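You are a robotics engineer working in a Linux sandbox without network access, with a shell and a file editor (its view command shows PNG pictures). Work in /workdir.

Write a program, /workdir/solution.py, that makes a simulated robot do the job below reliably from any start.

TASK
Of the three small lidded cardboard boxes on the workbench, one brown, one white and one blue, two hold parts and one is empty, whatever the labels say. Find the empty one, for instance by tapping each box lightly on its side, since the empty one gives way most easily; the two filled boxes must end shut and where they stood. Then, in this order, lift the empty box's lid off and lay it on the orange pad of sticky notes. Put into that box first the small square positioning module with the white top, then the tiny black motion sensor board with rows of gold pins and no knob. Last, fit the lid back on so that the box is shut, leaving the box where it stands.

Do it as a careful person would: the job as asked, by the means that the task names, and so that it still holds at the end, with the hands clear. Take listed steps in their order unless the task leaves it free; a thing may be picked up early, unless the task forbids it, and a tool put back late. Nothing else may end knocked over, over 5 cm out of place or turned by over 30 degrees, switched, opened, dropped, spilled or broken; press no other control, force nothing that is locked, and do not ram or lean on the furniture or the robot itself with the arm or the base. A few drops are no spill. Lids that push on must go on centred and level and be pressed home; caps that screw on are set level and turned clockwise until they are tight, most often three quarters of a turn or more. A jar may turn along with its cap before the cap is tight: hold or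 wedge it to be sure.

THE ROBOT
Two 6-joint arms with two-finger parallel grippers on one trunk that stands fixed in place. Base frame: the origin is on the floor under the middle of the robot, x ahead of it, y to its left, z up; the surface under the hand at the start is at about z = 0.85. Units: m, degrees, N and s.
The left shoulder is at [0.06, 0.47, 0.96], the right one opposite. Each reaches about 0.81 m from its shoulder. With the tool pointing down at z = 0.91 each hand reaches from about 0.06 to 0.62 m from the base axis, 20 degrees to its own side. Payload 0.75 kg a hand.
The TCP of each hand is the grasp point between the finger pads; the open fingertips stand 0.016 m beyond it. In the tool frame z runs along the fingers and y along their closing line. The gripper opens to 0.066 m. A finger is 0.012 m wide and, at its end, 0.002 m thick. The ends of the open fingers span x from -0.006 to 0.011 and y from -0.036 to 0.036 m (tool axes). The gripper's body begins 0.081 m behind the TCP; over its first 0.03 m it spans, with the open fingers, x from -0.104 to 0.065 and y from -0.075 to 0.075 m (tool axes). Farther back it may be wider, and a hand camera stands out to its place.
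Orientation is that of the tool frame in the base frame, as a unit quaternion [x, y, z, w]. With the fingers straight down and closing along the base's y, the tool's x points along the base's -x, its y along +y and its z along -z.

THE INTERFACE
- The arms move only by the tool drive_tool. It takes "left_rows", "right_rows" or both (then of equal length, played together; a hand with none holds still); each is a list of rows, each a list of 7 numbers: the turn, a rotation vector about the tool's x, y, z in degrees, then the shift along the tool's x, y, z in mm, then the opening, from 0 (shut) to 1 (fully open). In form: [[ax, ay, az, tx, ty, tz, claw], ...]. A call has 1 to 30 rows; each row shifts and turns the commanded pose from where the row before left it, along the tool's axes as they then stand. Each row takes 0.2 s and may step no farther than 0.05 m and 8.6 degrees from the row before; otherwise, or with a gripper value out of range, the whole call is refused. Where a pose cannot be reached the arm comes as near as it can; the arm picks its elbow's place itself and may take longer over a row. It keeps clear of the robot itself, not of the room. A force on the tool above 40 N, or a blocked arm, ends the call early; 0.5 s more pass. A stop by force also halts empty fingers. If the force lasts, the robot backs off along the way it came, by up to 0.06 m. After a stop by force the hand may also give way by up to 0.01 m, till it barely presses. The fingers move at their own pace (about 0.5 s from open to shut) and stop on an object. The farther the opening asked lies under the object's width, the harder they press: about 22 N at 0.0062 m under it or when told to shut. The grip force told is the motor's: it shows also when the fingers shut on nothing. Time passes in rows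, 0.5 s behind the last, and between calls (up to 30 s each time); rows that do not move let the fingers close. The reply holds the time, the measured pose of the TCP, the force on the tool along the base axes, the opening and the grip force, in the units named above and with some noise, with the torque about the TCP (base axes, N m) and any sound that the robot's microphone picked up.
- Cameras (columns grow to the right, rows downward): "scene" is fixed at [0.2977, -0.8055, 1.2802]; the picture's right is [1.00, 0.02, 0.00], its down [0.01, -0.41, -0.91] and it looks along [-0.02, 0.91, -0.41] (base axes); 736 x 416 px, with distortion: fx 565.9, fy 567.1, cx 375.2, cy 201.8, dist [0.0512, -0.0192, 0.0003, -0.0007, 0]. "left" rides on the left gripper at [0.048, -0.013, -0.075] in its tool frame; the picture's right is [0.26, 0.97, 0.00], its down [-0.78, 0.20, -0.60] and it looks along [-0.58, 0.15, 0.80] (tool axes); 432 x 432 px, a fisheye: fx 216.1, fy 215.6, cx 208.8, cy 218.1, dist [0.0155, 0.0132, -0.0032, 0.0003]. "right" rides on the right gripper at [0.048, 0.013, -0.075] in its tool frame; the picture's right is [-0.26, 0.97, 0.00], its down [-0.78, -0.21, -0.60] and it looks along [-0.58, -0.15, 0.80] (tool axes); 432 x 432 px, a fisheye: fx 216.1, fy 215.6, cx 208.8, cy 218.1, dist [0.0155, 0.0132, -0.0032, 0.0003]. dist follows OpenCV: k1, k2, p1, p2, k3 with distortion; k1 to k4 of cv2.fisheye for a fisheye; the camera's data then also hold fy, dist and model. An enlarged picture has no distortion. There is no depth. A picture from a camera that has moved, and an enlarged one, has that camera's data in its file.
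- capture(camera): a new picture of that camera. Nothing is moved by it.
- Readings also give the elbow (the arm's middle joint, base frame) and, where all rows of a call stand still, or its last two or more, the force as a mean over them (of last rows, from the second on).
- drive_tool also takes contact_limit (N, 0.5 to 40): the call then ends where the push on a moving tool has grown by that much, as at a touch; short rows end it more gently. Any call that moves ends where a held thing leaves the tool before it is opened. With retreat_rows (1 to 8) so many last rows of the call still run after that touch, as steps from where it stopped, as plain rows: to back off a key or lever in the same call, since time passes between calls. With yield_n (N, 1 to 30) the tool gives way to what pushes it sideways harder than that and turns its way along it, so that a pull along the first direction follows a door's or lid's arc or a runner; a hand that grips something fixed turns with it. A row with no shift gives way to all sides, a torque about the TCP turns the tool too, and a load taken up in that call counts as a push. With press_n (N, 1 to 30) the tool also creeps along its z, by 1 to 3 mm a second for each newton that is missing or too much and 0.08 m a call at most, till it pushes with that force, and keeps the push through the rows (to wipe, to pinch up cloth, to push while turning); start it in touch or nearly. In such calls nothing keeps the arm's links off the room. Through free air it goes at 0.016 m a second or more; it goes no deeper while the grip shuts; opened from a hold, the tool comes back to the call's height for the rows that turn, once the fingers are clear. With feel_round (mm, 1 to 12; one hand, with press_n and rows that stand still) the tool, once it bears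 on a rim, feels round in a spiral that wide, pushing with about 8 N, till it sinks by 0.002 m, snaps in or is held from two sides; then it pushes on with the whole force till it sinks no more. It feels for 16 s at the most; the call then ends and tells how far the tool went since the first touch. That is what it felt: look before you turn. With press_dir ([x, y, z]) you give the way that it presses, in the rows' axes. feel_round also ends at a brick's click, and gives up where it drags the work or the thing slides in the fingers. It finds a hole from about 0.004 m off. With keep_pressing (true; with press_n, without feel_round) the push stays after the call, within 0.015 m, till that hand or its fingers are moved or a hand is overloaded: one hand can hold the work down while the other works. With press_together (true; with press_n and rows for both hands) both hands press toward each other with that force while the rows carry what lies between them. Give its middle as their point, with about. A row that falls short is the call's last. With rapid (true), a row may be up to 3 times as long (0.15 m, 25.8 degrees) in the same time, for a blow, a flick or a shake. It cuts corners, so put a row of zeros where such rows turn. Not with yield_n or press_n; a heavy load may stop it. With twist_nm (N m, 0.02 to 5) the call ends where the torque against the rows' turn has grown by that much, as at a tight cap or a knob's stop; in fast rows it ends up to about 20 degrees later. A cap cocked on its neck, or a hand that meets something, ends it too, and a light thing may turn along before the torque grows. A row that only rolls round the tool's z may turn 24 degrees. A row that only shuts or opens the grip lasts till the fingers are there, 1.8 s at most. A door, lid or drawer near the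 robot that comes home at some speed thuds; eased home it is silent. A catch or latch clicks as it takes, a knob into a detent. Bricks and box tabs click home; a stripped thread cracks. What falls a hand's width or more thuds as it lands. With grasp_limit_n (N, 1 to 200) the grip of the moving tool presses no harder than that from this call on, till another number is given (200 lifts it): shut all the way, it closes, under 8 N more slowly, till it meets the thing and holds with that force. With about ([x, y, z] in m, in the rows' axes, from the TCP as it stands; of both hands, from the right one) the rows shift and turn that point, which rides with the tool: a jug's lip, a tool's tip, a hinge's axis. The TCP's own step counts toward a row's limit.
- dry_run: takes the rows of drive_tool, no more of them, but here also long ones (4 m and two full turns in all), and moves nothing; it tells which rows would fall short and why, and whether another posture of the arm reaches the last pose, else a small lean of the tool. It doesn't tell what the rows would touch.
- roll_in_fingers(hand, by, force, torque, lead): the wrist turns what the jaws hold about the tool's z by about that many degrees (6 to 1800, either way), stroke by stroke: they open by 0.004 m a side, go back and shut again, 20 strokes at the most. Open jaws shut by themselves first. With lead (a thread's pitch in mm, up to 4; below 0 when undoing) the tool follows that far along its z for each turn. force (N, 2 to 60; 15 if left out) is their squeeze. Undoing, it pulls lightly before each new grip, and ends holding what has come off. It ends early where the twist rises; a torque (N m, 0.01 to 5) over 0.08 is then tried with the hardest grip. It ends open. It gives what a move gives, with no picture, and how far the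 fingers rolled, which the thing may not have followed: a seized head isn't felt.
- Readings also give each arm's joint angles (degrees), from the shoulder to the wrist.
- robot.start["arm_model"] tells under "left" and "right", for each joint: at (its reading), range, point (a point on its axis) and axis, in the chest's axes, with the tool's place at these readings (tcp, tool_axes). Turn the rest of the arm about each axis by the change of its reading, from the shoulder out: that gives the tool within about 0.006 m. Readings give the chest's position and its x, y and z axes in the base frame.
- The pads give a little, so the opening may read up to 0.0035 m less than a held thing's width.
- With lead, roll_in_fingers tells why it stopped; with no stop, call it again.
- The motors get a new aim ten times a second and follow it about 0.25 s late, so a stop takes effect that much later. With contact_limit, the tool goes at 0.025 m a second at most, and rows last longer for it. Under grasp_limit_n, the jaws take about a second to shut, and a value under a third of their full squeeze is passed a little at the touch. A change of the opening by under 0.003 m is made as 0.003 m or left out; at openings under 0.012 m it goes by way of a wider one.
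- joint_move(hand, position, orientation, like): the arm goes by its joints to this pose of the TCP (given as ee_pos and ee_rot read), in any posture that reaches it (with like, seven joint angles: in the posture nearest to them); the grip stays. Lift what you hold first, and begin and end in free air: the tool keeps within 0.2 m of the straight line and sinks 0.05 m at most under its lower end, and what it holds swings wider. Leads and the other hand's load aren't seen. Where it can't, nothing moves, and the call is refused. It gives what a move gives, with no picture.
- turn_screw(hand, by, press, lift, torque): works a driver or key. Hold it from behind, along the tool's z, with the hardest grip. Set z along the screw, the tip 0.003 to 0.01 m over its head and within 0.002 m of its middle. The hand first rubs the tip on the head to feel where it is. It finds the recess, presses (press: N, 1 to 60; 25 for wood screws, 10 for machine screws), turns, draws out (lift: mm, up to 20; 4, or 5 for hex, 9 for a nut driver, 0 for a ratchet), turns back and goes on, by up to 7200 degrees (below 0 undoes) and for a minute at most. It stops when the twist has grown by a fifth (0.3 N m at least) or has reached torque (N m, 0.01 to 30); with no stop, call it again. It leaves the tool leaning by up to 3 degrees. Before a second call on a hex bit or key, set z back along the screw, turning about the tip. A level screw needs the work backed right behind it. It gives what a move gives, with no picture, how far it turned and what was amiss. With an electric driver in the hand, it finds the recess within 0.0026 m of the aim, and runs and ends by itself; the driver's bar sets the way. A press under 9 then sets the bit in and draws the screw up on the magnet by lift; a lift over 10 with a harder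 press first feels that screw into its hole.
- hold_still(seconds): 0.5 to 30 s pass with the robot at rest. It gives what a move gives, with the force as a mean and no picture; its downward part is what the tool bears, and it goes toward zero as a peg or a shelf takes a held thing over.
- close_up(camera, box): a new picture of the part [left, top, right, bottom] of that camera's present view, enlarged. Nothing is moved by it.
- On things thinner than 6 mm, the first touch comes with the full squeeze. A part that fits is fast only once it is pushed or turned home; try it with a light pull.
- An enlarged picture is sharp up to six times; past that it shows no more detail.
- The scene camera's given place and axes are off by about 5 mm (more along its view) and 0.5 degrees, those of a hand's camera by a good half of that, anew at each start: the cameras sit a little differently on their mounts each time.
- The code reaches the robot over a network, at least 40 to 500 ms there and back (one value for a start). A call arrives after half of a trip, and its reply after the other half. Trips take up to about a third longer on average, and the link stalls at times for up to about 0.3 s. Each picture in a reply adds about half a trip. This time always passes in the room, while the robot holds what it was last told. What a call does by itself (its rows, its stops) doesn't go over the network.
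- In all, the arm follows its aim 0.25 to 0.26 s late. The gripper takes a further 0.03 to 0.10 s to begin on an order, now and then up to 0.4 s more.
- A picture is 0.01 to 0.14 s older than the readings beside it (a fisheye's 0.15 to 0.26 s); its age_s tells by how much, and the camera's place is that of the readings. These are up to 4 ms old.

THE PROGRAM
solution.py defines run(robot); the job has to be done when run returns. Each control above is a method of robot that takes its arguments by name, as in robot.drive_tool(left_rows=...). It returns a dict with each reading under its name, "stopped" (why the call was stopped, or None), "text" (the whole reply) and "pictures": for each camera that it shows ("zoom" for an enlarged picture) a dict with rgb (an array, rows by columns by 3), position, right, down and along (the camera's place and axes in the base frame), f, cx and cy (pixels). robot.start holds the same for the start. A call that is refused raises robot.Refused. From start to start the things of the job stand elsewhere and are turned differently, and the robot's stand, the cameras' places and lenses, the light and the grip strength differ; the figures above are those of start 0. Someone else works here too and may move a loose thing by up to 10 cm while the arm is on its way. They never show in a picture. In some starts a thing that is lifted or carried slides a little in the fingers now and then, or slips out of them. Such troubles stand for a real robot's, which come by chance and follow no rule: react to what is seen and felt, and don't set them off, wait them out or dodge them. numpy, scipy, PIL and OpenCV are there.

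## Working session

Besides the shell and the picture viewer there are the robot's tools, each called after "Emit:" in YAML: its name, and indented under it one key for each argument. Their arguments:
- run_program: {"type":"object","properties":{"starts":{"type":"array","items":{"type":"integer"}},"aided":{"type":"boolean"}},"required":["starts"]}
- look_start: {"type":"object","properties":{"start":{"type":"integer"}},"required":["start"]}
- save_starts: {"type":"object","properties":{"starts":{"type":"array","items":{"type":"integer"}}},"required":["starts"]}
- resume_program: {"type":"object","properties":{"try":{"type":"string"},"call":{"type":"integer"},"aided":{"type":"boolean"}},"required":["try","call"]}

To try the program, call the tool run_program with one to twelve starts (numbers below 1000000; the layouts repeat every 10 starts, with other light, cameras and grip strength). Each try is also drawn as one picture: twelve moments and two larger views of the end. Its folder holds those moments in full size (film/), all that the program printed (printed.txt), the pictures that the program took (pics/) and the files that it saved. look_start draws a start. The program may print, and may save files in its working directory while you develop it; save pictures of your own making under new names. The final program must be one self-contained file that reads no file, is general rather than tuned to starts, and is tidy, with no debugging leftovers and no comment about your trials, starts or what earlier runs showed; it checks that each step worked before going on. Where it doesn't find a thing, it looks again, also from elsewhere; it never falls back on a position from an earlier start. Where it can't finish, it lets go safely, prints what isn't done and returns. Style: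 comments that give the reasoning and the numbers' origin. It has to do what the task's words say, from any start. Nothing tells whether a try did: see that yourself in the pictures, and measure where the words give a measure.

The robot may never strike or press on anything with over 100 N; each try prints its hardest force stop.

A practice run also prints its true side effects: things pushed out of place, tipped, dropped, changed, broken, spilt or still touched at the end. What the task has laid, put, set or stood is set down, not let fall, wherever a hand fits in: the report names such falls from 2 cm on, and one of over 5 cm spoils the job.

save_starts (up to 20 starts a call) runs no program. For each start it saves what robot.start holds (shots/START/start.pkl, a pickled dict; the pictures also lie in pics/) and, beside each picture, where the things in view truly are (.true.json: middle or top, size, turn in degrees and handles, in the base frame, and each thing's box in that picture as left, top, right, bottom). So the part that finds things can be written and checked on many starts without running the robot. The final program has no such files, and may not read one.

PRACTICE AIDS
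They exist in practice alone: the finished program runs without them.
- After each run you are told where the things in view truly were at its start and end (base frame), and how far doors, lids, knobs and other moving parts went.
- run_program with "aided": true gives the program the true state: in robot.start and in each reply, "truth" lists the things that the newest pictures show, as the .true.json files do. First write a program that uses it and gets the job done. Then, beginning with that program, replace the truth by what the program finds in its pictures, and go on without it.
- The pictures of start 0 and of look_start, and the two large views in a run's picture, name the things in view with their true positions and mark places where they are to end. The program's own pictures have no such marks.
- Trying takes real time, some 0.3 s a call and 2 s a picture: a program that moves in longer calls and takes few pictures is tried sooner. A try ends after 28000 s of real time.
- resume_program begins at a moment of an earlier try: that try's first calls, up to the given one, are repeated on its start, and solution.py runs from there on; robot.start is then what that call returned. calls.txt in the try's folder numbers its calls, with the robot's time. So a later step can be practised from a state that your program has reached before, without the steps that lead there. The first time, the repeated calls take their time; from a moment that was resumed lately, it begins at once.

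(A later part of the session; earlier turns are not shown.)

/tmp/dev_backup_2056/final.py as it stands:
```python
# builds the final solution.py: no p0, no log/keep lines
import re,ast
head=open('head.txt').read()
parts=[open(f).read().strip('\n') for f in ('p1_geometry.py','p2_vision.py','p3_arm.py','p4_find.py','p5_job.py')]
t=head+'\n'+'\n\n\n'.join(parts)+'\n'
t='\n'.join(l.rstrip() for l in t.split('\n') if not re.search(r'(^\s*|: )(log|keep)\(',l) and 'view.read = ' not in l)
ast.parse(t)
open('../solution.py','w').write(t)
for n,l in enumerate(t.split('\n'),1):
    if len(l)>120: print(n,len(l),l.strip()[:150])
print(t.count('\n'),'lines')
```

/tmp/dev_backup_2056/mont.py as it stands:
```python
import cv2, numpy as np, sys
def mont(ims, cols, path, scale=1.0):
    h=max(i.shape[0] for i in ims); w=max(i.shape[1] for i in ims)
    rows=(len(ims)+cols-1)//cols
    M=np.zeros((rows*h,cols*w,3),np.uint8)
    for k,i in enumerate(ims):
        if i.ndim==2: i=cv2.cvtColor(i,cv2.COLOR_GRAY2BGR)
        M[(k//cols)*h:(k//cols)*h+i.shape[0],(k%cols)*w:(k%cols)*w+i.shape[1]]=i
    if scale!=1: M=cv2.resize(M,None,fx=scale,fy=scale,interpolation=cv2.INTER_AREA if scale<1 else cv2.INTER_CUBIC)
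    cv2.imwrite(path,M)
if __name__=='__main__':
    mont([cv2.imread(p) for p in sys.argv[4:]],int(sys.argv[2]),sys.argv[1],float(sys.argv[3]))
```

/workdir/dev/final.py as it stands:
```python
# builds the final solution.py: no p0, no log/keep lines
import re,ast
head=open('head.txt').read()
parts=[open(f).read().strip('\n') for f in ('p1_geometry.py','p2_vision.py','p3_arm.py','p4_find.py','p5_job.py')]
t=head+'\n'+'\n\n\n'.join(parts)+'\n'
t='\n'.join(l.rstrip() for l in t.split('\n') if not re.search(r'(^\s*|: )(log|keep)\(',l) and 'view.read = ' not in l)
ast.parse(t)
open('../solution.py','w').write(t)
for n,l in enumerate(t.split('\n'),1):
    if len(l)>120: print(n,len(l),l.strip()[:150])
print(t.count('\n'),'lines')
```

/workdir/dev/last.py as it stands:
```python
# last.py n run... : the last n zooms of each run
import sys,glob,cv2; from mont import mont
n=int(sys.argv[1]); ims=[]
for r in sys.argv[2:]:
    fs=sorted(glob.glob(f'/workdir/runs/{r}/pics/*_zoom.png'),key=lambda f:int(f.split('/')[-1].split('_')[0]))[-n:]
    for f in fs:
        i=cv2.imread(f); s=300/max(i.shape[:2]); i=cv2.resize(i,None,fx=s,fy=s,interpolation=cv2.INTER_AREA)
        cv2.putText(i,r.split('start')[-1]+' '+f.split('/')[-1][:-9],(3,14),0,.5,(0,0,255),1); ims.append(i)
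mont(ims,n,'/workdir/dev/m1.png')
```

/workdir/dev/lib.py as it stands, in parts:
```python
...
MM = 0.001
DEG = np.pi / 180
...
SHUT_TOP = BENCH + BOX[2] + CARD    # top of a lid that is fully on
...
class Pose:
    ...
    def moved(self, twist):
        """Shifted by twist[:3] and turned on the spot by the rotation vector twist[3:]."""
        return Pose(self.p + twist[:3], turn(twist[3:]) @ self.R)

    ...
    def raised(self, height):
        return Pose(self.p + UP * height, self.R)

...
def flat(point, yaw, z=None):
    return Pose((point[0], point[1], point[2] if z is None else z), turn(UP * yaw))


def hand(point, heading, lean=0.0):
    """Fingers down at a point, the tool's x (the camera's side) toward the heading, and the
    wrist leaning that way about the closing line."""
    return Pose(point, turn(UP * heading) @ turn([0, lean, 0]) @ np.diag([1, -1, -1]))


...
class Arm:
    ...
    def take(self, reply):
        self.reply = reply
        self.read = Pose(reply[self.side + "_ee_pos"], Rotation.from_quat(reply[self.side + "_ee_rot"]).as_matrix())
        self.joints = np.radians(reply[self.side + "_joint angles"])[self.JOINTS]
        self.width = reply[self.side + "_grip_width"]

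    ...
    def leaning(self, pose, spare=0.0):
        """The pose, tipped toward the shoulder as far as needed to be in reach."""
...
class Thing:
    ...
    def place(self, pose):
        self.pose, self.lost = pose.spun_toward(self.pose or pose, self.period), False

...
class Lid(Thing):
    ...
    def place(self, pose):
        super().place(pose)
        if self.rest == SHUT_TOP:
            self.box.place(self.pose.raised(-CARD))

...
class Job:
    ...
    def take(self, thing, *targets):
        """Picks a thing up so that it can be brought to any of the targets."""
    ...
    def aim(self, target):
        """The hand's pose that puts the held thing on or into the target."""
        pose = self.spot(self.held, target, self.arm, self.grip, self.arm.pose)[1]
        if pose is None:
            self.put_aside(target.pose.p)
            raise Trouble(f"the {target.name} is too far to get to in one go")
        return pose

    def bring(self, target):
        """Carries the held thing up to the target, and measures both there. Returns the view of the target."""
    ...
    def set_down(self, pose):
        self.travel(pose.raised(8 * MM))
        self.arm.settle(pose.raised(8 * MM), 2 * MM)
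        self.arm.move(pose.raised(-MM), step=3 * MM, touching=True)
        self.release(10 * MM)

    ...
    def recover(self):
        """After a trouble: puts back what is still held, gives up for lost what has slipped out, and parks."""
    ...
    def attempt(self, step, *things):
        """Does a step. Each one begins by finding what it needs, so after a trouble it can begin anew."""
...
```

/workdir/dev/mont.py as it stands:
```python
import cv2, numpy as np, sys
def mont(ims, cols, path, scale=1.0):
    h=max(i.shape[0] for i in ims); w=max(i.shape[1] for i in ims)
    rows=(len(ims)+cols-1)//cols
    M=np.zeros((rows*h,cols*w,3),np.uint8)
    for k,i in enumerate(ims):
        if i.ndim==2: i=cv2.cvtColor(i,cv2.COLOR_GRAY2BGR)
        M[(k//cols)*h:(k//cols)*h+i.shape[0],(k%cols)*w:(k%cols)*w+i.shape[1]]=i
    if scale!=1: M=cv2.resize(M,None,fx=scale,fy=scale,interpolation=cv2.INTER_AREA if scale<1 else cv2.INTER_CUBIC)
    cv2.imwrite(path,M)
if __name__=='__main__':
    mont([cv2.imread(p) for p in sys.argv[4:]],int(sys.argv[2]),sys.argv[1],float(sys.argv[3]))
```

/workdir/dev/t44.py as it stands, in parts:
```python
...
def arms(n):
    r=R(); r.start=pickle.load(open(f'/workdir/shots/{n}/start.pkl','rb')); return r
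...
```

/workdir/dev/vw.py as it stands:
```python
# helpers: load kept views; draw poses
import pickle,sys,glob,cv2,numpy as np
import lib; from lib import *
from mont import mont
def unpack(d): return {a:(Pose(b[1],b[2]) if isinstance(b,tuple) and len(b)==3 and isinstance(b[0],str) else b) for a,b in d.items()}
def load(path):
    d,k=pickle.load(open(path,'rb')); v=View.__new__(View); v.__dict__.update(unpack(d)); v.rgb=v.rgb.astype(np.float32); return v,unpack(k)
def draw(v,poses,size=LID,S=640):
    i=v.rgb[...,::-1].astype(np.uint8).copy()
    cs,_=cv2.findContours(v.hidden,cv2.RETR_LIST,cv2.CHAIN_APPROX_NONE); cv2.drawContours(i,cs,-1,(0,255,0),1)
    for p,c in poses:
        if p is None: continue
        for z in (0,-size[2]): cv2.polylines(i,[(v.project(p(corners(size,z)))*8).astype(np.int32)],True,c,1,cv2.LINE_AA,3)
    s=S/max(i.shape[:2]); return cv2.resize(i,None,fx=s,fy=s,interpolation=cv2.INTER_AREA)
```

```bash
cd /workdir/dev && cat > e_res234b.py <<'E'

def run(robot):
    for side in ("left", "right"):
        robot.start.setdefault("pictures", {})[side] = robot.capture(camera=side)["pictures"][side]
    job = Job(robot)
    box = job.boxes[1]
    box.lid.place(flat([.253, .1075, SHUT_TOP], 90 * DEG))
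    job.loose = [t for t in job.loose if t not in job.parts and t is not box.lid]
    try:
        job.attempt(job.survey)
        job.loose.append(box.lid)
        arm = job.arms[1]
        box.lid.seen_from = arm, arm.leaning(hand([.29, .08, 1.04], np.pi)), (arm.level, arm.roll, arm.rise)
        for other in job.boxes[1:]:
            job.attempt(job.keep_shut, other)
        print("Done")
    except (Trouble, robot.Refused) as trouble:
        print("Giving up", trouble)
    job.recover()
E
cat > e_ajar.py <<'E'

RNG = np.random.default_rng(int(os.getcwd().split('start')[-1]) + 1000 * int(os.getcwd().split('/')[-1][:3]))
def run(robot):
    job = Job(robot)
    try:
        job.attempt(job.survey)
        for box in job.boxes[1:]:
            lid = box.lid
            saved = lid.pose, lid.seen_from, box.pose
            def upset(box):
                job.take(lid, box)
                job.bring(box)
                a = RNG.uniform(0, 2 * np.pi); r = RNG.uniform(1.5, 9) * MM
                pose = job.aim(box).raised(7 * MM).moved(np.r_[r * np.cos(a), r * np.sin(a), 0, 0, 0, RNG.uniform(-8, 8) * DEG])
                job.set_down(pose)
            job.attempt(upset, box)
            lid.pose, lid.seen_from, box.pose = saved
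            lid.rest, lid.lost = SHUT_TOP, False
        for box in job.boxes[1:]:
            job.attempt(job.keep_shut, box)
        print("Done")
    except (Trouble, robot.Refused) as trouble:
        print("Giving up", trouble)
    job.recover()
E
cat lib.py e_res234b.py > ../solution.py; tail -1 ../runs/065_start234/calls.txt
```

```text
452 802.1 s joint_move
```

Emit:
resume_program:
  try: "065_start234"
  call: 452

```text
start 234: the program ran to its end; ended at 1052 s after 137 calls; force stops 0; side effects: parts box was pushed out of place; picture: runs/069_start234/film.png
truly, at the start (base frame, m): box lid middle [0.38, 0.111, 0.869], turned -90.0 degrees; sticky notes middle [0.315, -0.007, 0.855], turned -66.0 degrees; positioning module middle [0.406, 0.225, 0.853], turned 170.0 degrees; parts box middle [0.38, 0.111, 0.861], turned -90.0 degrees; motion sensor board middle [0.399, -0.03, 0.856], turned -120.0 degrees; box lid middle [0.25, 0.111, 0.869], turned -90.0 degrees; box lid middle [0.28, 0.271, 0.869], turned -90.0 degrees; parts box middle [0.25, 0.111, 0.861], turned -90.0 degrees; parts box middle [0.28, 0.271, 0.861], turned -90.0 degrees; encoder knob middle [0.509, -0.081, 0.875], turned to 0.0 degrees (shut 0.0, open 360.0); red lead middle [0.503, 0.045, 0.865]; display module middle [0.513, -0.034, 0.854], turned -88.0 degrees; black lead middle [0.499, -0.133, 0.864]; rotary encoder middle [0.513, -0.081, 0.859], turned -87.0 degrees; probe lead middle [0.542, 0.424, 0.857]; charger board middle [0.516, -0.06, 0.854], turned -89.0 degrees
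truly, at the end (base frame, m): box lid middle [0.324, 0.117, 0.869], turned -91.0 degrees; sticky notes middle [0.315, -0.007, 0.855], turned -65.0 degrees; parts box middle [0.323, 0.116, 0.861], turned -91.0 degrees; box lid middle [0.28, 0.271, 0.869], turned -90.0 degrees; parts box middle [0.28, 0.271, 0.861], turned -90.0 degrees; probe lead middle [0.542, 0.424, 0.857]; brass tip cleaner middle [0.56, -0.61, 0.863], turned -90.0 degrees; soldering iron middle [0.629, -0.525, 0.891], turned 0.0 degrees; box lid middle [0.245, 0.114, 0.869], turned -90.0 degrees; probe lead middle [0.61, 0.395, 0.86]; parts box middle [0.245, 0.114, 0.861], turned -90.0 degrees; header board middle [0.63, -0.395, 0.858], turned -90.0 degrees; iron cord middle [0.552, -0.682, 0.857]; solder spool middle [0.57, -0.705, 0.888], turned to -0.0 degrees (shut 0.0, open 360.0); test probe middle [0.615, 0.265, 0.857], turned -90.0 degrees; black lead middle [0.499, -0.133, 0.864]
truly, parts that move: encoder knob turns from 0 (shut) to 360 (open) degrees: 0 at the start, 0 to 0 on the way, 0 at the end; solder spool turns from 0 (shut) to 360 (open) degrees: -0 at the start, -0 to -0 on the way, -0 at the end
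Trouble: the blue lid does not sit right on the blue box.
Done
```

```bash
cd /workdir/runs/069_start234; awk '/^STEP keep/{c++} c>=1' log.txt | grep -E "^  note|^STEP|^TROUBLE|^plan|^push|^check|^gripped|^shift" | cut -c1-150 | head -50
```

```text
STEP keep_shut blue box 883.40
  note blue lid <[248.1 104.5 881.9] yaw 95.1 tilt [10.8 -5.9]> right level [ 1.1 -1.4] rise 2.83
check blue lid <[-3.   4.9  8.9] yaw 5.1 tilt [ -5.9 -10.8]> 17.58
TROUBLE the blue lid does not sit right on the blue box
STEP keep_shut blue box 903.20
plan blue lid 41.96 left <[247.2 105.  877. ] yaw -83.6 tilt [-10.   -1.6]> 3.82
  note blue lid <[247.5 109.  881.3] yaw 93.5 tilt [ 9.6 -5.4]> left level [ 2.2 -0.4] rise -1.48
  note blue lid <[247.5 108.6 882. ] yaw 93.6 tilt [ 9.4 -4.6]> left level [ 2.2 -0.4] rise -1.48
gripped blue lid 47.70 <[ 0.7 -0.7 -5.2] yaw -179.9 tilt [7.6 0. ]>
  note blue box <[243.6 116.  871.3] yaw 89.8 tilt [-0.7  0.4]> left level [1.9 0.4] rise -1.90
  note blue box <[242.9 115.6 872. ] yaw 89.9 tilt [-0.  -0.3]> left level [1.7 0.1] rise -2.71
  note blue lid <[243.9 114.6 873.8] yaw 90.4 tilt [-0.2  0.8]> left level [1.8 0.1] rise -2.71
check blue lid <[-0.8 -0.5  0.8] yaw -0.1 tilt [0.8 0.2]> 1.32
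  note blue lid <[243.9 114.6 873.8] yaw 90.4 tilt [-0.2  0.8]> left level [2.  0.8] rise -3.40
shift 0.55
STEP keep_shut brown box 1029.50
  note brown lid <[285.2 275.3 872.5] yaw 88.4 tilt [ 0.1 -0.2]> left level [2.2 0.2] rise -4.09
check brown lid <[ 0.7  0.7 -0.5] yaw 0.0 tilt [-0.2 -0.2]> 0.69
  note brown lid <[285.2 275.3 872.5] yaw 88.4 tilt [ 0.1 -0.2]> left level [ 2.1 -0.1] rise -2.59
```

```bash
cd /workdir/runs/069_start234; grep -E "note white|^STEP" log.txt | cut -c1-130; ls film; cd /workdir/dev; python3 - <<'E'
import cv2,glob
from mont import mont
fs=sorted(glob.glob('/workdir/runs/069_start234/film/*.png'))
ims=[]
for f in fs:
    i=cv2.resize(cv2.imread(f)[130:370,180:460],None,fx=1.4,fy=1.4,interpolation=cv2.INTER_CUBIC); cv2.putText(i,f.split('/')[-1],(3,14),0,.5,(0,0,255),1); ims.append(i)
mont(ims,4,'/workdir/dev/m1.png')
E
```

```text
STEP survey 806.40
  note white lid <[316.6 111.9 878.1] yaw 90.7 tilt [1.7 2.3]> left level [2.8 0.8] rise -4.86
  note white lid <[321.4 119.6 872.4] yaw 91.2 tilt [ 0.2 -0.8]> left level [ 2.6 -0. ] rise -3.97
  note white lid <[322.4 116.1 872.5] yaw 91.2 tilt [ 0.1 -1. ]> left level [ 2.1 -0.9] rise -2.98
  note white lid <[323.  108.1 875.2] yaw 88.0 tilt [1.5 1.1]> right level [-0.5 -1.8] rise -4.81
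  note white lid <[327.2 114.2 866.7] yaw 87.7 tilt [ 0.1 -0.1]> right level [-0.6 -1.8] rise 1.52
  note white lid <[327.4 112.3 871.9] yaw 87.2 tilt [-0.5 -0.3]> right level [-0.3 -1.4] rise 2.83
STEP keep_shut blue box 883.40
STEP keep_shut blue box 903.20
STEP keep_shut brown box 1029.50
00_165s.png
01_197s.png
02_232s.png
03_289s.png
04_340s.png
05_398s.png
06_469s.png
07_551s.png
08_647s.png
09_804s.png
10_942s.png
11_1052s.png
```

View /workdir/dev/m1.png

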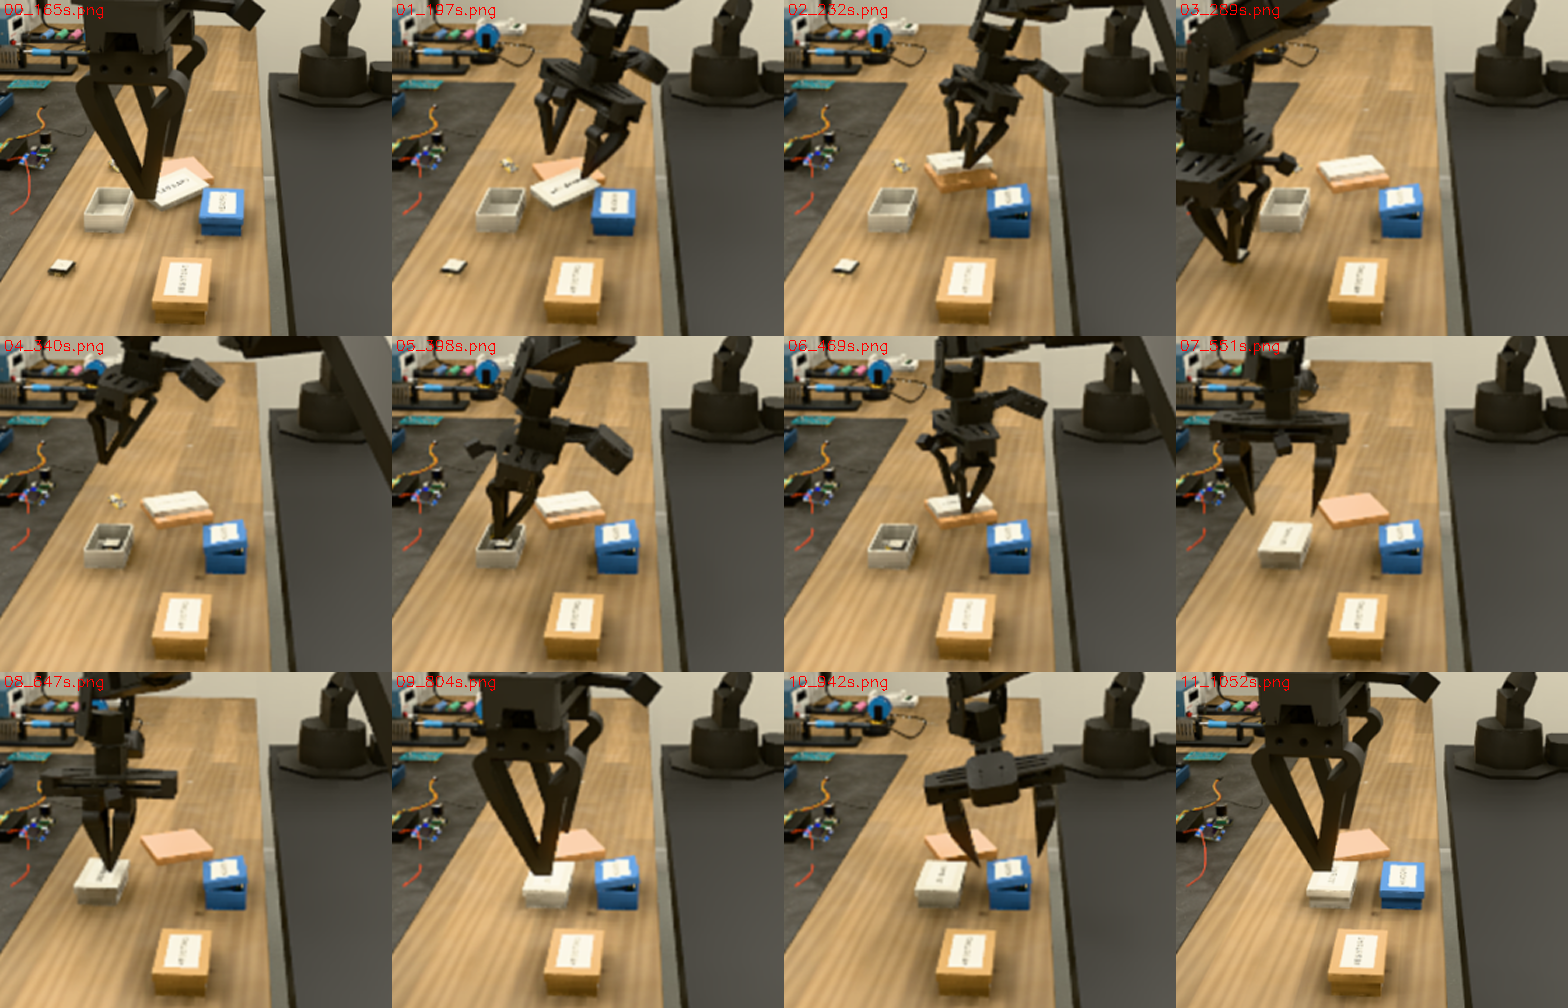

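```bash
cd /workdir/dev && cat lib.py e_ajar.py > ../solution.py; python3 last.py 4 065_start232 065_start239 058_start229
```

```text
(no output)
```

View /workdir/dev/m1.png

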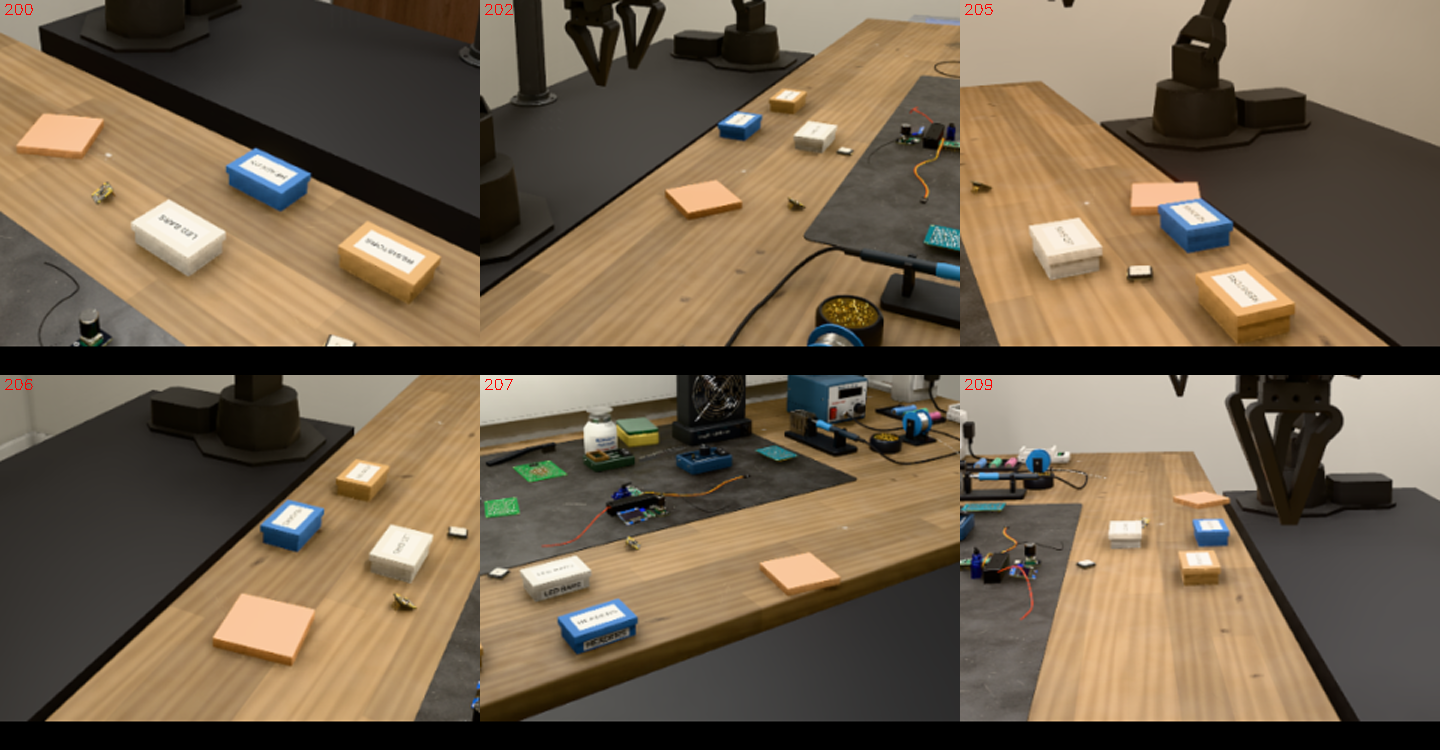

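Emit:
run_program:
  starts: [200,202,205,206,207,209]

```text
start 200: the program ran to its end; ended at 423 s after 289 calls; force stops 0; side effects: none; picture: runs/070_start200/film.png
truly, at the start (base frame, m): box lid middle [0.43, -0.017, 0.869], turned -90.0 degrees; sticky notes middle [0.384, -0.257, 0.855], turned 122.0 degrees; positioning module middle [0.415, 0.071, 0.853], turned 20.0 degrees; parts box middle [0.43, -0.017, 0.861], turned -90.0 degrees; motion sensor board middle [0.426, -0.13, 0.856], turned 70.0 degrees; box lid middle [0.3, -0.017, 0.869], turned -90.0 degrees; box lid middle [0.33, 0.143, 0.869], turned -90.0 degrees; parts box middle [0.3, -0.017, 0.861], turned -90.0 degrees; parts box middle [0.33, 0.143, 0.861], turned -90.0 degrees; black lead middle [0.549, -0.033, 0.864]; servo plug middle [0.623, -0.186, 0.853], turned 0.0 degrees; encoder knob middle [0.559, 0.019, 0.875], turned to 0.0 degrees (shut 0.0, open 360.0); red lead middle [0.553, 0.145, 0.865]; display module middle [0.563, 0.066, 0.854], turned -88.0 degrees; rotary encoder middle [0.563, 0.019, 0.859], turned -87.0 degrees; servo lead middle [0.611, -0.068, 0.856]
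truly, at the end (base frame, m): box lid middle [0.43, -0.017, 0.869], turned -90.0 degrees; sticky notes middle [0.384, -0.257, 0.855], turned 122.0 degrees; positioning module middle [0.434, 0.164, 0.853], turned 18.0 degrees; parts box middle [0.43, -0.017, 0.861], turned -90.0 degrees; motion sensor board middle [0.426, -0.13, 0.856], turned 70.0 degrees; box lid middle [0.329, 0.144, 0.869], turned -89.0 degrees; parts box middle [0.33, 0.143, 0.861], turned -89.0 degrees; probe lead middle [0.592, 0.524, 0.857]; solder wire middle [0.588, -0.602, 0.876]; brass tip cleaner middle [0.61, -0.51, 0.863], turned -90.0 degrees; iron cord middle [0.601, -0.582, 0.857]; solder spool middle [0.62, -0.605, 0.888], turned to -0.0 degrees (shut 0.0, open 360.0); soldering iron middle [0.679, -0.425, 0.891], turned 0.0 degrees; solder reel stand middle [0.62, -0.605, 0.874], turned -90.0 degrees; probe lead middle [0.66, 0.495, 0.86]
truly, parts that move: encoder knob turns from 0 (shut) to 360 (open) degrees: 0 at the start, 0 to 0 on the way, 0 at the end; servo tester switch turns from -12 (shut) to 12 (open) degrees: -12 at the start, -12 to -12 on the way, -12 at the end; solder spool turns from 0 (shut) to 360 (open) degrees: -0 at the start, -0 to -0 on the way, -0 at the end
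Trouble: the blue lid does not sit right on the blue box.
Trouble: the brown lid does not sit right on the brown box.
Done

start 202: the program ran to its end; ended at 524 s after 348 calls; force stops 0; side effects: none; picture: runs/070_start202/film.png
truly, at the start (base frame, m): 
truly, at the end (base frame, m): box lid middle [0.38, -0.039, 0.869], turned -90.0 degrees; sticky notes middle [0.312, -0.309, 0.855], turned 141.0 degrees; positioning module middle [0.434, -0.06, 0.853], turned 85.0 degrees; parts box middle [0.38, -0.039, 0.861], turned -90.0 degrees; motion sensor board middle [0.426, -0.271, 0.856], turned 142.0 degrees; probe lead middle [0.542, 0.524, 0.857]; brass tip cleaner middle [0.56, -0.51, 0.863], turned -90.0 degrees; solder wire middle [0.538, -0.602, 0.876]; iron cord middle [0.551, -0.582, 0.857]; solder spool middle [0.57, -0.605, 0.888], turned to -0.0 degrees (shut 0.0, open 360.0); soldering iron middle [0.629, -0.425, 0.891], turned 0.0 degrees; box lid middle [0.277, 0.122, 0.869], turned -89.0 degrees; parts box middle [0.278, 0.122, 0.861], turned -89.0 degrees; solder reel stand middle [0.57, -0.605, 0.874], turned -90.0 degrees; probe lead middle [0.61, 0.495, 0.86]; test probe middle [0.615, 0.365, 0.857], turned -90.0 degrees
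truly, parts that move: solder spool turns from 0 (shut) to 360 (open) degrees: -0 at the start, -0 to -0 on the way, -0 at the end; servo tester switch turns from -12 (shut) to 12 (open) degrees: -12 at the start, -12 to -12 on the way, -12 at the end; servo tester dial turns from -90 (shut) to 90 (open) degrees: 0 at the start, 0 to 0 on the way, 0 at the end; encoder knob turns from 0 (shut) to 360 (open) degrees: 0 at the start, 0 to 0 on the way, 0 at the end
Trouble: the blue lid does not sit right on the blue box.
Trouble: the brown lid does not sit right on the brown box.
Done

start 205: the program ran to its end; ended at 1248 s after 656 calls; force stops 0; side effects: none; picture: runs/070_start205/film.png
truly, at the start (base frame, m): box lid middle [0.38, -0.055, 0.869], turned -90.0 degrees; sticky notes middle [0.239, -0.156, 0.855], turned -21.0 degrees; positioning module middle [0.329, 0.006, 0.853], turned 70.0 degrees; parts box middle [0.38, -0.055, 0.861], turned -90.0 degrees; motion sensor board middle [0.421, -0.284, 0.856], turned -56.0 degrees; box lid middle [0.28, 0.105, 0.869], turned -90.0 degrees; parts box middle [0.28, 0.105, 0.861], turned -90.0 degrees; box lid middle [0.25, -0.055, 0.869], turned -90.0 degrees; parts box middle [0.25, -0.055, 0.861], turned -90.0 degrees; encoder knob middle [0.509, 0.019, 0.875], turned to 0.0 degrees (shut 0.0, open 360.0); black lead middle [0.499, -0.033, 0.864]; rotary encoder middle [0.513, 0.019, 0.859], turned -87.0 degrees; protective film middle [0.513, 0.062, 0.86], turned -88.0 degrees; display module middle [0.513, 0.066, 0.854], turned -88.0 degrees; red lead middle [0.503, 0.145, 0.865]; charger board middle [0.516, 0.04, 0.854], turned -89.0 degrees
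truly, at the end (base frame, m): box lid middle [0.38, -0.055, 0.869], turned -90.0 degrees; sticky notes middle [0.239, -0.156, 0.855], turned -21.0 degrees; positioning module middle [0.33, 0.006, 0.853], turned 70.0 degrees; parts box middle [0.38, -0.055, 0.861], turned -90.0 degrees; motion sensor board middle [0.421, -0.284, 0.856], turned -56.0 degrees; probe lead middle [0.542, 0.524, 0.857]; brass tip cleaner middle [0.56, -0.51, 0.863], turned -90.0 degrees; solder wire middle [0.538, -0.602, 0.876]; iron cord middle [0.552, -0.582, 0.857]; solder spool middle [0.57, -0.605, 0.888], turned to -0.0 degrees (shut 0.0, open 360.0); soldering iron middle [0.629, -0.425, 0.891], turned 0.0 degrees; solder reel stand middle [0.57, -0.605, 0.874], turned -90.0 degrees; probe lead middle [0.61, 0.495, 0.86]; box lid middle [0.28, 0.104, 0.869], turned -91.0 degrees; test probe middle [0.615, 0.365, 0.857], turned -90.0 degrees; parts box middle [0.28, 0.104, 0.861], turned -91.0 degrees
truly, parts that move: encoder knob turns from 0 (shut) to 360 (open) degrees: 0 at the start, 0 to 0 on the way, 0 at the end; servo tester switch turns from -12 (shut) to 12 (open) degrees: -12 at the start, -12 to -12 on the way, -12 at the end; servo tester dial turns from -90 (shut) to 90 (open) degrees: 0 at the start, 0 to 0 on the way, 0 at the end; solder spool turns from 0 (shut) to 360 (open) degrees: -0 at the start, -0 to -0 on the way, -0 at the end; meter dial turns from -60 (shut) to 60 (open) degrees: -60 at the start, -60 to -60 on the way, -60 at the end
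Trouble: the right arm was stopped: stopped in row 9 (right hand): the held thing left the tool; the commanded pose is now the measured one.
Trouble: the blue lid does not sit right on the blue box.
Trouble: the right arm was stopped: stopped in row 10 (right hand): the held thing left the tool; the commanded pose is now the measured one.
Trouble: the blue lid does not sit right on the blue box.
Trouble: the blue lid does not sit right on the blue box.
Trouble: the brown lid does not sit right on the brown box.
Done

start 206: the program ran to its end; ended at 479 s after 298 calls; force stops 0; side effects: none; picture: runs/070_start206/film.png
truly, at the start (base frame, m): box lid middle [0.38, 0.191, 0.869], turned -90.0 degrees; sticky notes middle [0.305, 0.008, 0.855], turned -172.0 degrees; positioning module middle [0.421, 0.283, 0.853], turned -79.0 degrees; parts box middle [0.38, 0.191, 0.861], turned -90.0 degrees; motion sensor board middle [0.407, 0.111, 0.856], turned 137.0 degrees; box lid middle [0.25, 0.191, 0.869], turned -90.0 degrees; parts box middle [0.25, 0.191, 0.861], turned -90.0 degrees; encoder knob middle [0.509, -0.031, 0.875], turned to 0.0 degrees (shut 0.0, open 360.0); black lead middle [0.499, -0.083, 0.864]; box lid middle [0.28, 0.351, 0.869], turned -90.0 degrees; rotary encoder middle [0.513, -0.031, 0.859], turned -87.0 degrees; protective film middle [0.513, 0.012, 0.86], turned -88.0 degrees; display module middle [0.513, 0.016, 0.854], turned -88.0 degrees; red lead middle [0.503, 0.095, 0.865]; charger board middle [0.516, -0.01, 0.854], turned -89.0 degrees; parts box middle [0.28, 0.351, 0.861], turned -90.0 degrees
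truly, at the end (base frame, m): box lid middle [0.38, 0.191, 0.869], turned -90.0 degrees; sticky notes middle [0.305, 0.008, 0.855], turned -172.0 degrees; positioning module middle [0.421, 0.283, 0.853], turned -79.0 degrees; parts box middle [0.38, 0.191, 0.861], turned -90.0 degrees; motion sensor board middle [0.407, 0.111, 0.856], turned 137.0 degrees; box lid middle [0.279, 0.351, 0.869], turned -90.0 degrees; parts box middle [0.279, 0.35, 0.861], turned -90.0 degrees; box lid middle [0.25, 0.191, 0.869], turned -90.0 degrees; parts box middle [0.25, 0.19, 0.861], turned -90.0 degrees; probe lead middle [0.542, 0.474, 0.857]; brass tip cleaner middle [0.56, -0.56, 0.863], turned -90.0 degrees; soldering iron middle [0.629, -0.475, 0.891], turned 0.0 degrees; iron cord middle [0.551, -0.632, 0.857]; probe lead middle [0.61, 0.445, 0.86]; solder spool middle [0.57, -0.655, 0.888], turned to -0.0 degrees (shut 0.0, open 360.0); solder reel stand middle [0.57, -0.655, 0.874], turned -90.0 degrees
truly, parts that move: encoder knob turns from 0 (shut) to 360 (open) degrees: 0 at the start, 0 to 0 on the way, 0 at the end; meter dial turns from -60 (shut) to 60 (open) degrees: -60 at the start, -60 to -60 on the way, -60 at the end; solder spool turns from 0 (shut) to 360 (open) degrees: -0 at the start, -0 to -0 on the way, -0 at the end
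Trouble: the blue lid does not sit right on the blue box.
Trouble: the brown lid does not sit right on the brown box.
Done

start 207: the program ran to its end; ended at 647 s after 352 calls; force stops 0; side effects: none; picture: runs/070_start207/film.png
truly, at the start (base frame, m): box lid middle [0.38, 0.237, 0.869], turned -90.0 degrees; sticky notes middle [0.238, -0.037, 0.855], turned -9.0 degrees; positioning module middle [0.447, 0.289, 0.853], turned 129.0 degrees; parts box middle [0.38, 0.237, 0.861], turned -90.0 degrees; motion sensor board middle [0.431, 0.107, 0.856], turned -39.0 degrees; brass tip cleaner middle [0.56, -0.51, 0.863], turned -90.0 degrees; solder wire middle [0.538, -0.602, 0.876]; iron cord middle [0.552, -0.582, 0.857]; solder spool middle [0.57, -0.605, 0.888], turned to -0.0 degrees (shut 0.0, open 360.0); soldering iron middle [0.629, -0.425, 0.891], turned 0.0 degrees; box lid middle [0.28, 0.397, 0.869], turned -90.0 degrees; parts box middle [0.28, 0.397, 0.861], turned -90.0 degrees; solder reel stand middle [0.57, -0.605, 0.874], turned -90.0 degrees; box lid middle [0.25, 0.237, 0.869], turned -90.0 degrees; iron rest middle [0.657, -0.425, 0.876], turned -90.0 degrees; parts box middle [0.25, 0.237, 0.861], turned -90.0 degrees
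truly, at the end (base frame, m): box lid middle [0.38, 0.237, 0.869], turned -90.0 degrees; sticky notes middle [0.238, -0.037, 0.855], turned -9.0 degrees; positioning module middle [0.447, 0.289, 0.853], turned 129.0 degrees; parts box middle [0.38, 0.237, 0.861], turned -90.0 degrees; motion sensor board middle [0.431, 0.107, 0.856], turned -39.0 degrees; box lid middle [0.282, 0.398, 0.869], turned -90.0 degrees; parts box middle [0.283, 0.398, 0.861], turned -90.0 degrees; box lid middle [0.25, 0.238, 0.869], turned -90.0 degrees; parts box middle [0.25, 0.237, 0.861], turned -90.0 degrees; probe lead middle [0.542, 0.524, 0.857]; brass tip cleaner middle [0.56, -0.51, 0.863], turned -90.0 degrees; solder wire middle [0.538, -0.602, 0.876]; iron cord middle [0.552, -0.582, 0.857]; solder spool middle [0.57, -0.605, 0.888], turned to -0.0 degrees (shut 0.0, open 360.0); soldering iron middle [0.629, -0.425, 0.891], turned 0.0 degrees; solder reel stand middle [0.57, -0.605, 0.874], turned -90.0 degrees
truly, parts that move: solder spool turns from 0 (shut) to 360 (open) degrees: -0 at the start, -0 to -0 on the way, -0 at the end; servo tester switch turns from -12 (shut) to 12 (open) degrees: -12 at the start, -12 to -12 on the way, -12 at the end; servo tester dial turns from -90 (shut) to 90 (open) degrees: 0 at the start, 0 to 0 on the way, 0 at the end; encoder knob turns from 0 (shut) to 360 (open) degrees: 0 at the start, 0 to 0 on the way, 0 at the end; minus contact spring slides from 0 (shut) to 2 (open) mm: -0 at the start, -0 to -0 on the way, -0 at the end
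Trouble: the left arm was stopped: stopped in row 7 (left hand): the held thing left the tool; the commanded pose is now the measured one.
Trouble: the blue lid does not sit right on the blue box.
Trouble: the brown lid is not where it was expected.
Trouble: the brown lid is not where it was expected.
Done

start 209: the program ran to its end; ended at 810 s after 470 calls; force stops 0; side effects: none; picture: runs/070_start209/film.png
truly, at the start (base frame, m): box lid middle [0.38, -0.19, 0.869], turned -90.0 degrees; sticky notes middle [0.239, -0.439, 0.855], turned -57.0 degrees; positioning module middle [0.434, -0.073, 0.853], turned 37.0 degrees; parts box middle [0.38, -0.19, 0.861], turned -90.0 degrees; motion sensor board middle [0.351, -0.277, 0.856], turned 148.0 degrees; probe lead middle [0.542, 0.424, 0.857]; box lid middle [0.25, -0.19, 0.869], turned -90.0 degrees; parts box middle [0.25, -0.19, 0.861], turned -90.0 degrees; probe lead middle [0.61, 0.395, 0.86]; meter dial middle [0.69, 0.45, 0.89], turned to -60.0 degrees (shut -60.0, open 60.0); hot plate switch middle [0.641, 0.647, 0.877], turned to -12.0 degrees (shut -12.0, open 12.0); test probe middle [0.615, 0.265, 0.857], turned -90.0 degrees; multimeter middle [0.696, 0.45, 0.873], turned -90.0 degrees; soldering iron middle [0.629, -0.525, 0.891], turned 0.0 degrees; header board middle [0.63, -0.395, 0.858], turned -90.0 degrees; black lead middle [0.499, -0.133, 0.864]
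truly, at the end (base frame, m): box lid middle [0.38, -0.189, 0.869], turned -90.0 degrees; sticky notes middle [0.239, -0.439, 0.855], turned -57.0 degrees; positioning module middle [0.434, -0.073, 0.853], turned 37.0 degrees; parts box middle [0.38, -0.19, 0.861], turned -90.0 degrees; motion sensor board middle [0.351, -0.277, 0.856], turned 148.0 degrees; box lid middle [0.25, -0.189, 0.869], turned -89.0 degrees; probe lead middle [0.542, 0.424, 0.857]; parts box middle [0.25, -0.188, 0.861], turned -89.0 degrees; brass tip cleaner middle [0.56, -0.61, 0.863], turned -90.0 degrees; soldering iron middle [0.629, -0.525, 0.891], turned 0.0 degrees; probe lead middle [0.61, 0.395, 0.86]; header board middle [0.63, -0.395, 0.858], turned -90.0 degrees; iron cord middle [0.552, -0.682, 0.857]; solder spool middle [0.57, -0.705, 0.888], turned to -0.0 degrees (shut 0.0, open 360.0); test probe middle [0.615, 0.265, 0.857], turned -90.0 degrees; solder reel stand middle [0.57, -0.705, 0.874], turned -90.0 degrees
truly, parts that move: meter dial turns from -60 (shut) to 60 (open) degrees: -60 at the start, -60 to -60 on the way, -60 at the end; hot plate switch turns from -12 (shut) to 12 (open) degrees: -12 at the start, -12 to -12 on the way, -12 at the end; servo tester switch turns from -12 (shut) to 12 (open) degrees: -12 at the start, -12 to -12 on the way, -12 at the end; servo tester dial turns from -90 (shut) to 90 (open) degrees: 0 at the start, 0 to 0 on the way, 0 at the end; solder spool turns from 0 (shut) to 360 (open) degrees: -0 at the start, -0 to -0 on the way, -0 at the end; encoder knob turns from 0 (shut) to 360 (open) degrees: 0 at the start, 0 to 0 on the way, 0 at the end
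Trouble: the right arm was stopped: stopped in row 9 (right hand): the held thing left the tool; the commanded pose is now the measured one.
Trouble: the blue lid does not sit right on the blue box.
Trouble: the brown lid does not sit right on the brown box.
Trouble: the left arm was stopped: stopped in row 7 (left hand): the held thing left the tool; the commanded pose is now the measured one.
Trouble: the right arm was stopped: stopped in row 8 (right hand): the held thing left the tool; the commanded pose is now the measured one.
Done
```

```bash
cd /workdir/runs; for r in 070_*; do echo $r; awk '/^STEP keep/{c++} c>=1' $r/log.txt | grep -E "^check|^shift" | sed 's/check //; s/yaw.*tilt/t/' | cut -c1-100 | paste -sd';' ; done; cd ../dev; python3 - <<'E'
import cv2,glob
from mont import mont
ims=[]
for r in sorted(glob.glob('/workdir/runs/070_*')):
    f=sorted(glob.glob(r+'/film/*.png'))[-1]
    i=cv2.resize(cv2.imread(f)[150:400,170:490],None,fx=1.5,fy=1.5,interpolation=cv2.INTER_CUBIC); cv2.putText(i,r[-3:],(3,14),0,.5,(0,0,255),1); ims.append(i)
mont(ims,3,'/workdir/dev/m1.png')
E
```

```text
070_start200
blue lid <[4.1 0.  2.3] t [ 5.9 -0.3]> 6.22;blue lid <[ 0.1 -0.5  0.6] t [-0.7  0.1]> 1.15;shift 0.68;brown lid <[4.  5.2 5.9] t [5.4 9.5]> 13.22;brown lid <[0.6 0.9 0.9] t [-0.6 -0.1]> 1.28;shift 1.04
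070_start202
blue lid <[-2.5 -5.1  3.5] t [  0.4 -10. ]> 8.07;blue lid <[-1.   0.5  0.3] t [-0.6  0.1]> 0.66;shift 1.67;brown lid <[-5.5 -0.1  5.6] t [-0.3  0.1]> 5.82;brown lid <[1.9 1.2 1.2] t [-0.4  0. ]> 1.53;shift 2.32
070_start205
blue lid <[ -4.7 -10.    6. ] t [ -5.9 -10.5]> 14.06;blue lid <[-1.2  0.6  3. ] t [-5.2  0.2]> 6.47;blue lid <[ 1.7 -1.3  4.3] t [5.2 0.2]> 7.73;blue lid <[-0.4  1.1  0.8] t [-0.7  0.1]> 1.27;shift 1.47;brown lid <[ 6.2 -1.4  6.4] t [-0.3 -0.2]> 6.64;brown lid <[0.4 1.3 0.5] t [-0.7  0.2]> 1.01;shift 1.57
070_start206
blue lid <[-7.9 -7.   4.7] t [-6.6 -9.5]> 12.51;blue lid <[-0.3  0.8  0.3] t [-0.6  0.1]> 0.75;shift 1.15;brown lid <[ -0.9 -10.2   2.9] t [  0.4 -11.9]> 8.40;brown lid <[0.2 0.2 0.5] t [-0.7  0.1]> 0.97;shift 0.48
070_start207
blue lid <[ 3.6 -3.4  5.9] t [ 5.6 -9.8]> 13.78;blue lid <[2.  0.6 1.1] t [-0.8 -0.2]> 1.71;shift 1.82;brown lid <[2.2 0.2 0.7] t [-0.6 -0.2]> 1.22;shift 1.85
070_start209
blue lid <[3.2 3.2 6.7] t [5.7 9.2]> 14.21;blue lid <[-0.1 -0.5  1.3] t [-0.5  0.1]> 1.61;shift 0.94;brown lid <[-1.5  2.8  6.8] t [0.2 0.3]> 7.02;brown lid <[-0.2 -0.2  1.4] t [-0.5  0. ]> 1.76;shift 0.84
```

View /workdir/dev/m1.png

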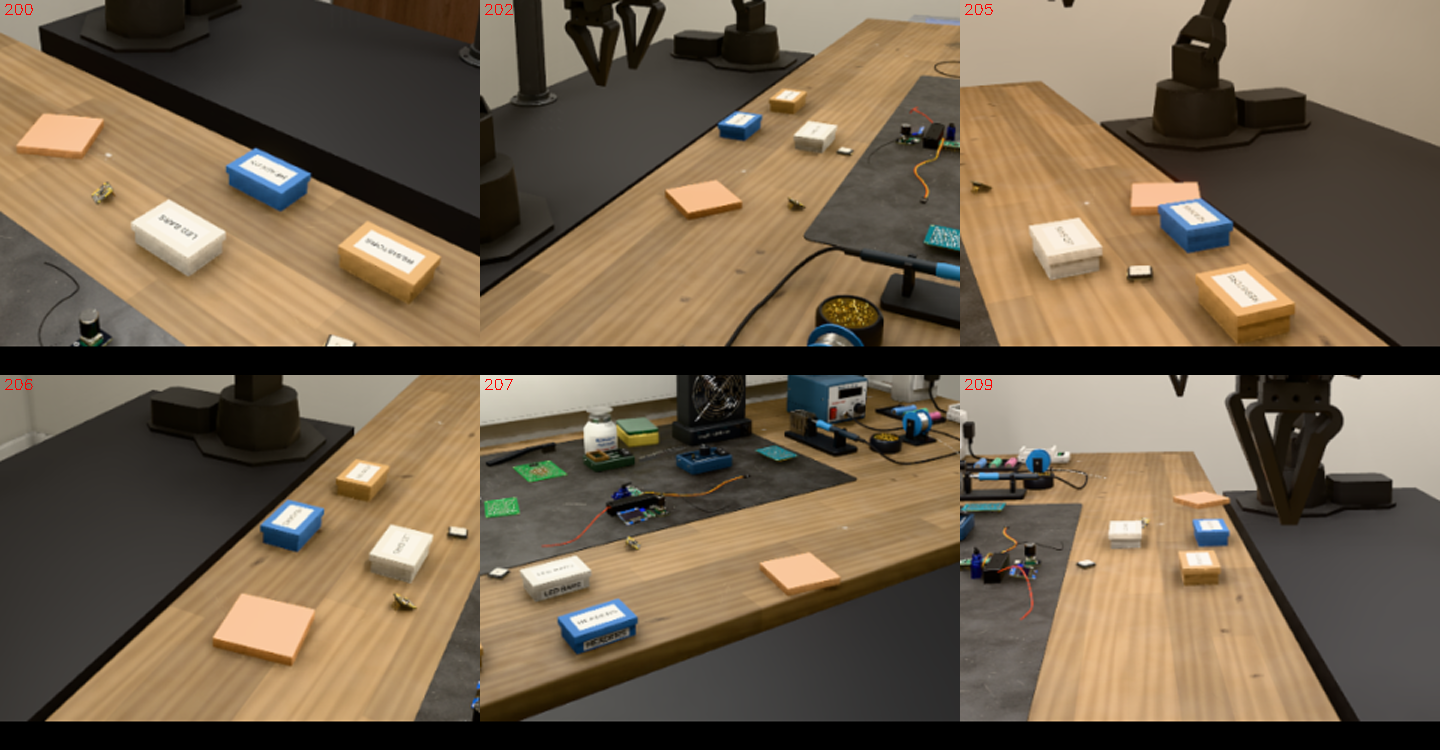

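```bash
cd /workdir/dev && python3 final.py && cp ../solution.py final_071.py && diff final_065.py final_071.py; awk 'length>120' ../solution.py | wc -l
```

```text
1507 lines
634a635
>         self.seen_from = None   # the arm that last saw it, with its pose and its frame's corrections
647c648
<     def stances(self):
---
>     def stances(self, expected):
655c656
<         for lift, slope in self.stances():
---
>         for lift, slope in self.stances(expected):
758,759c759,761
<     def stances(self):
<         """A lid that slipped may lie on anything, or lean on a box by its end or by its side."""
---
>     def stances(self, expected):
>         """A lid that slipped may lie on anything, or lean on a box by its end or by its side. Once it
>         is found, it most likely keeps its slope."""
761c763,764
<             return super().stances()
---
>             level, slope = super().stances(expected), turn_vector(flat(expected.p, expected.yaw).R.T @ expected.R)
>             return [(lift, slope) for lift, _ in level if expected.tilt > 4 * DEG] + level
773c776,777
<         """Whether it has a plain white label with a line of print, and card of this lid's colour all round."""
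---
>         """Whether it has a plain white label with a line of print, and card of this lid's colour all round.
>         An outline that takes the label's edges for the lid's is too small, and seems to lie in the bench."""
776c780
<         if min(len(ink), len(paper), len(card)) < 100:
---
>         if min(len(ink), len(paper), len(card)) < 100 or pose(block(LID))[:, 2].min() < BENCH - 10 * MM:
1048a1053
>             thing.seen_from = self.arm, self.arm.pose, (self.arm.level, self.arm.roll, self.arm.rise)
1446a1452,1465
>     def keep_shut(self, box):
>         """Looks whether a box is still shut, since a light touch at its edge levers a lid up, and shuts it if
>         not. It is seen from the same pose and in the same frame as before, so the readings' errors drop out."""
>         lid = box.lid
>         if lid.rest != SHUT_TOP:
>             return self.shut(box)
>         self.find(lid)
>         arm, pose, frame = lid.seen_from
>         self.use(arm)
>         arm.level, arm.roll, arm.rise = frame
>         self.travel(pose)
>         lid.rest = None
>         self.check_lid(lid, box)
> 
1464c1483
<              "put the motion sensor board in", "fit the lid back on"]
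---
>              "put the motion sensor board in", "fit the lid back on", "see that the filled boxes are still shut"]
1478c1497,1501
<         print(f"Done: both parts are in the {box.name}, and it is shut.")
---
>         to_do.pop(0)
>         for other in job.boxes:
>             if other is not box:
>                 job.attempt(job.keep_shut, other)
>         print(f"Done: both parts are in the {box.name}, and all three boxes are shut.")
0
```

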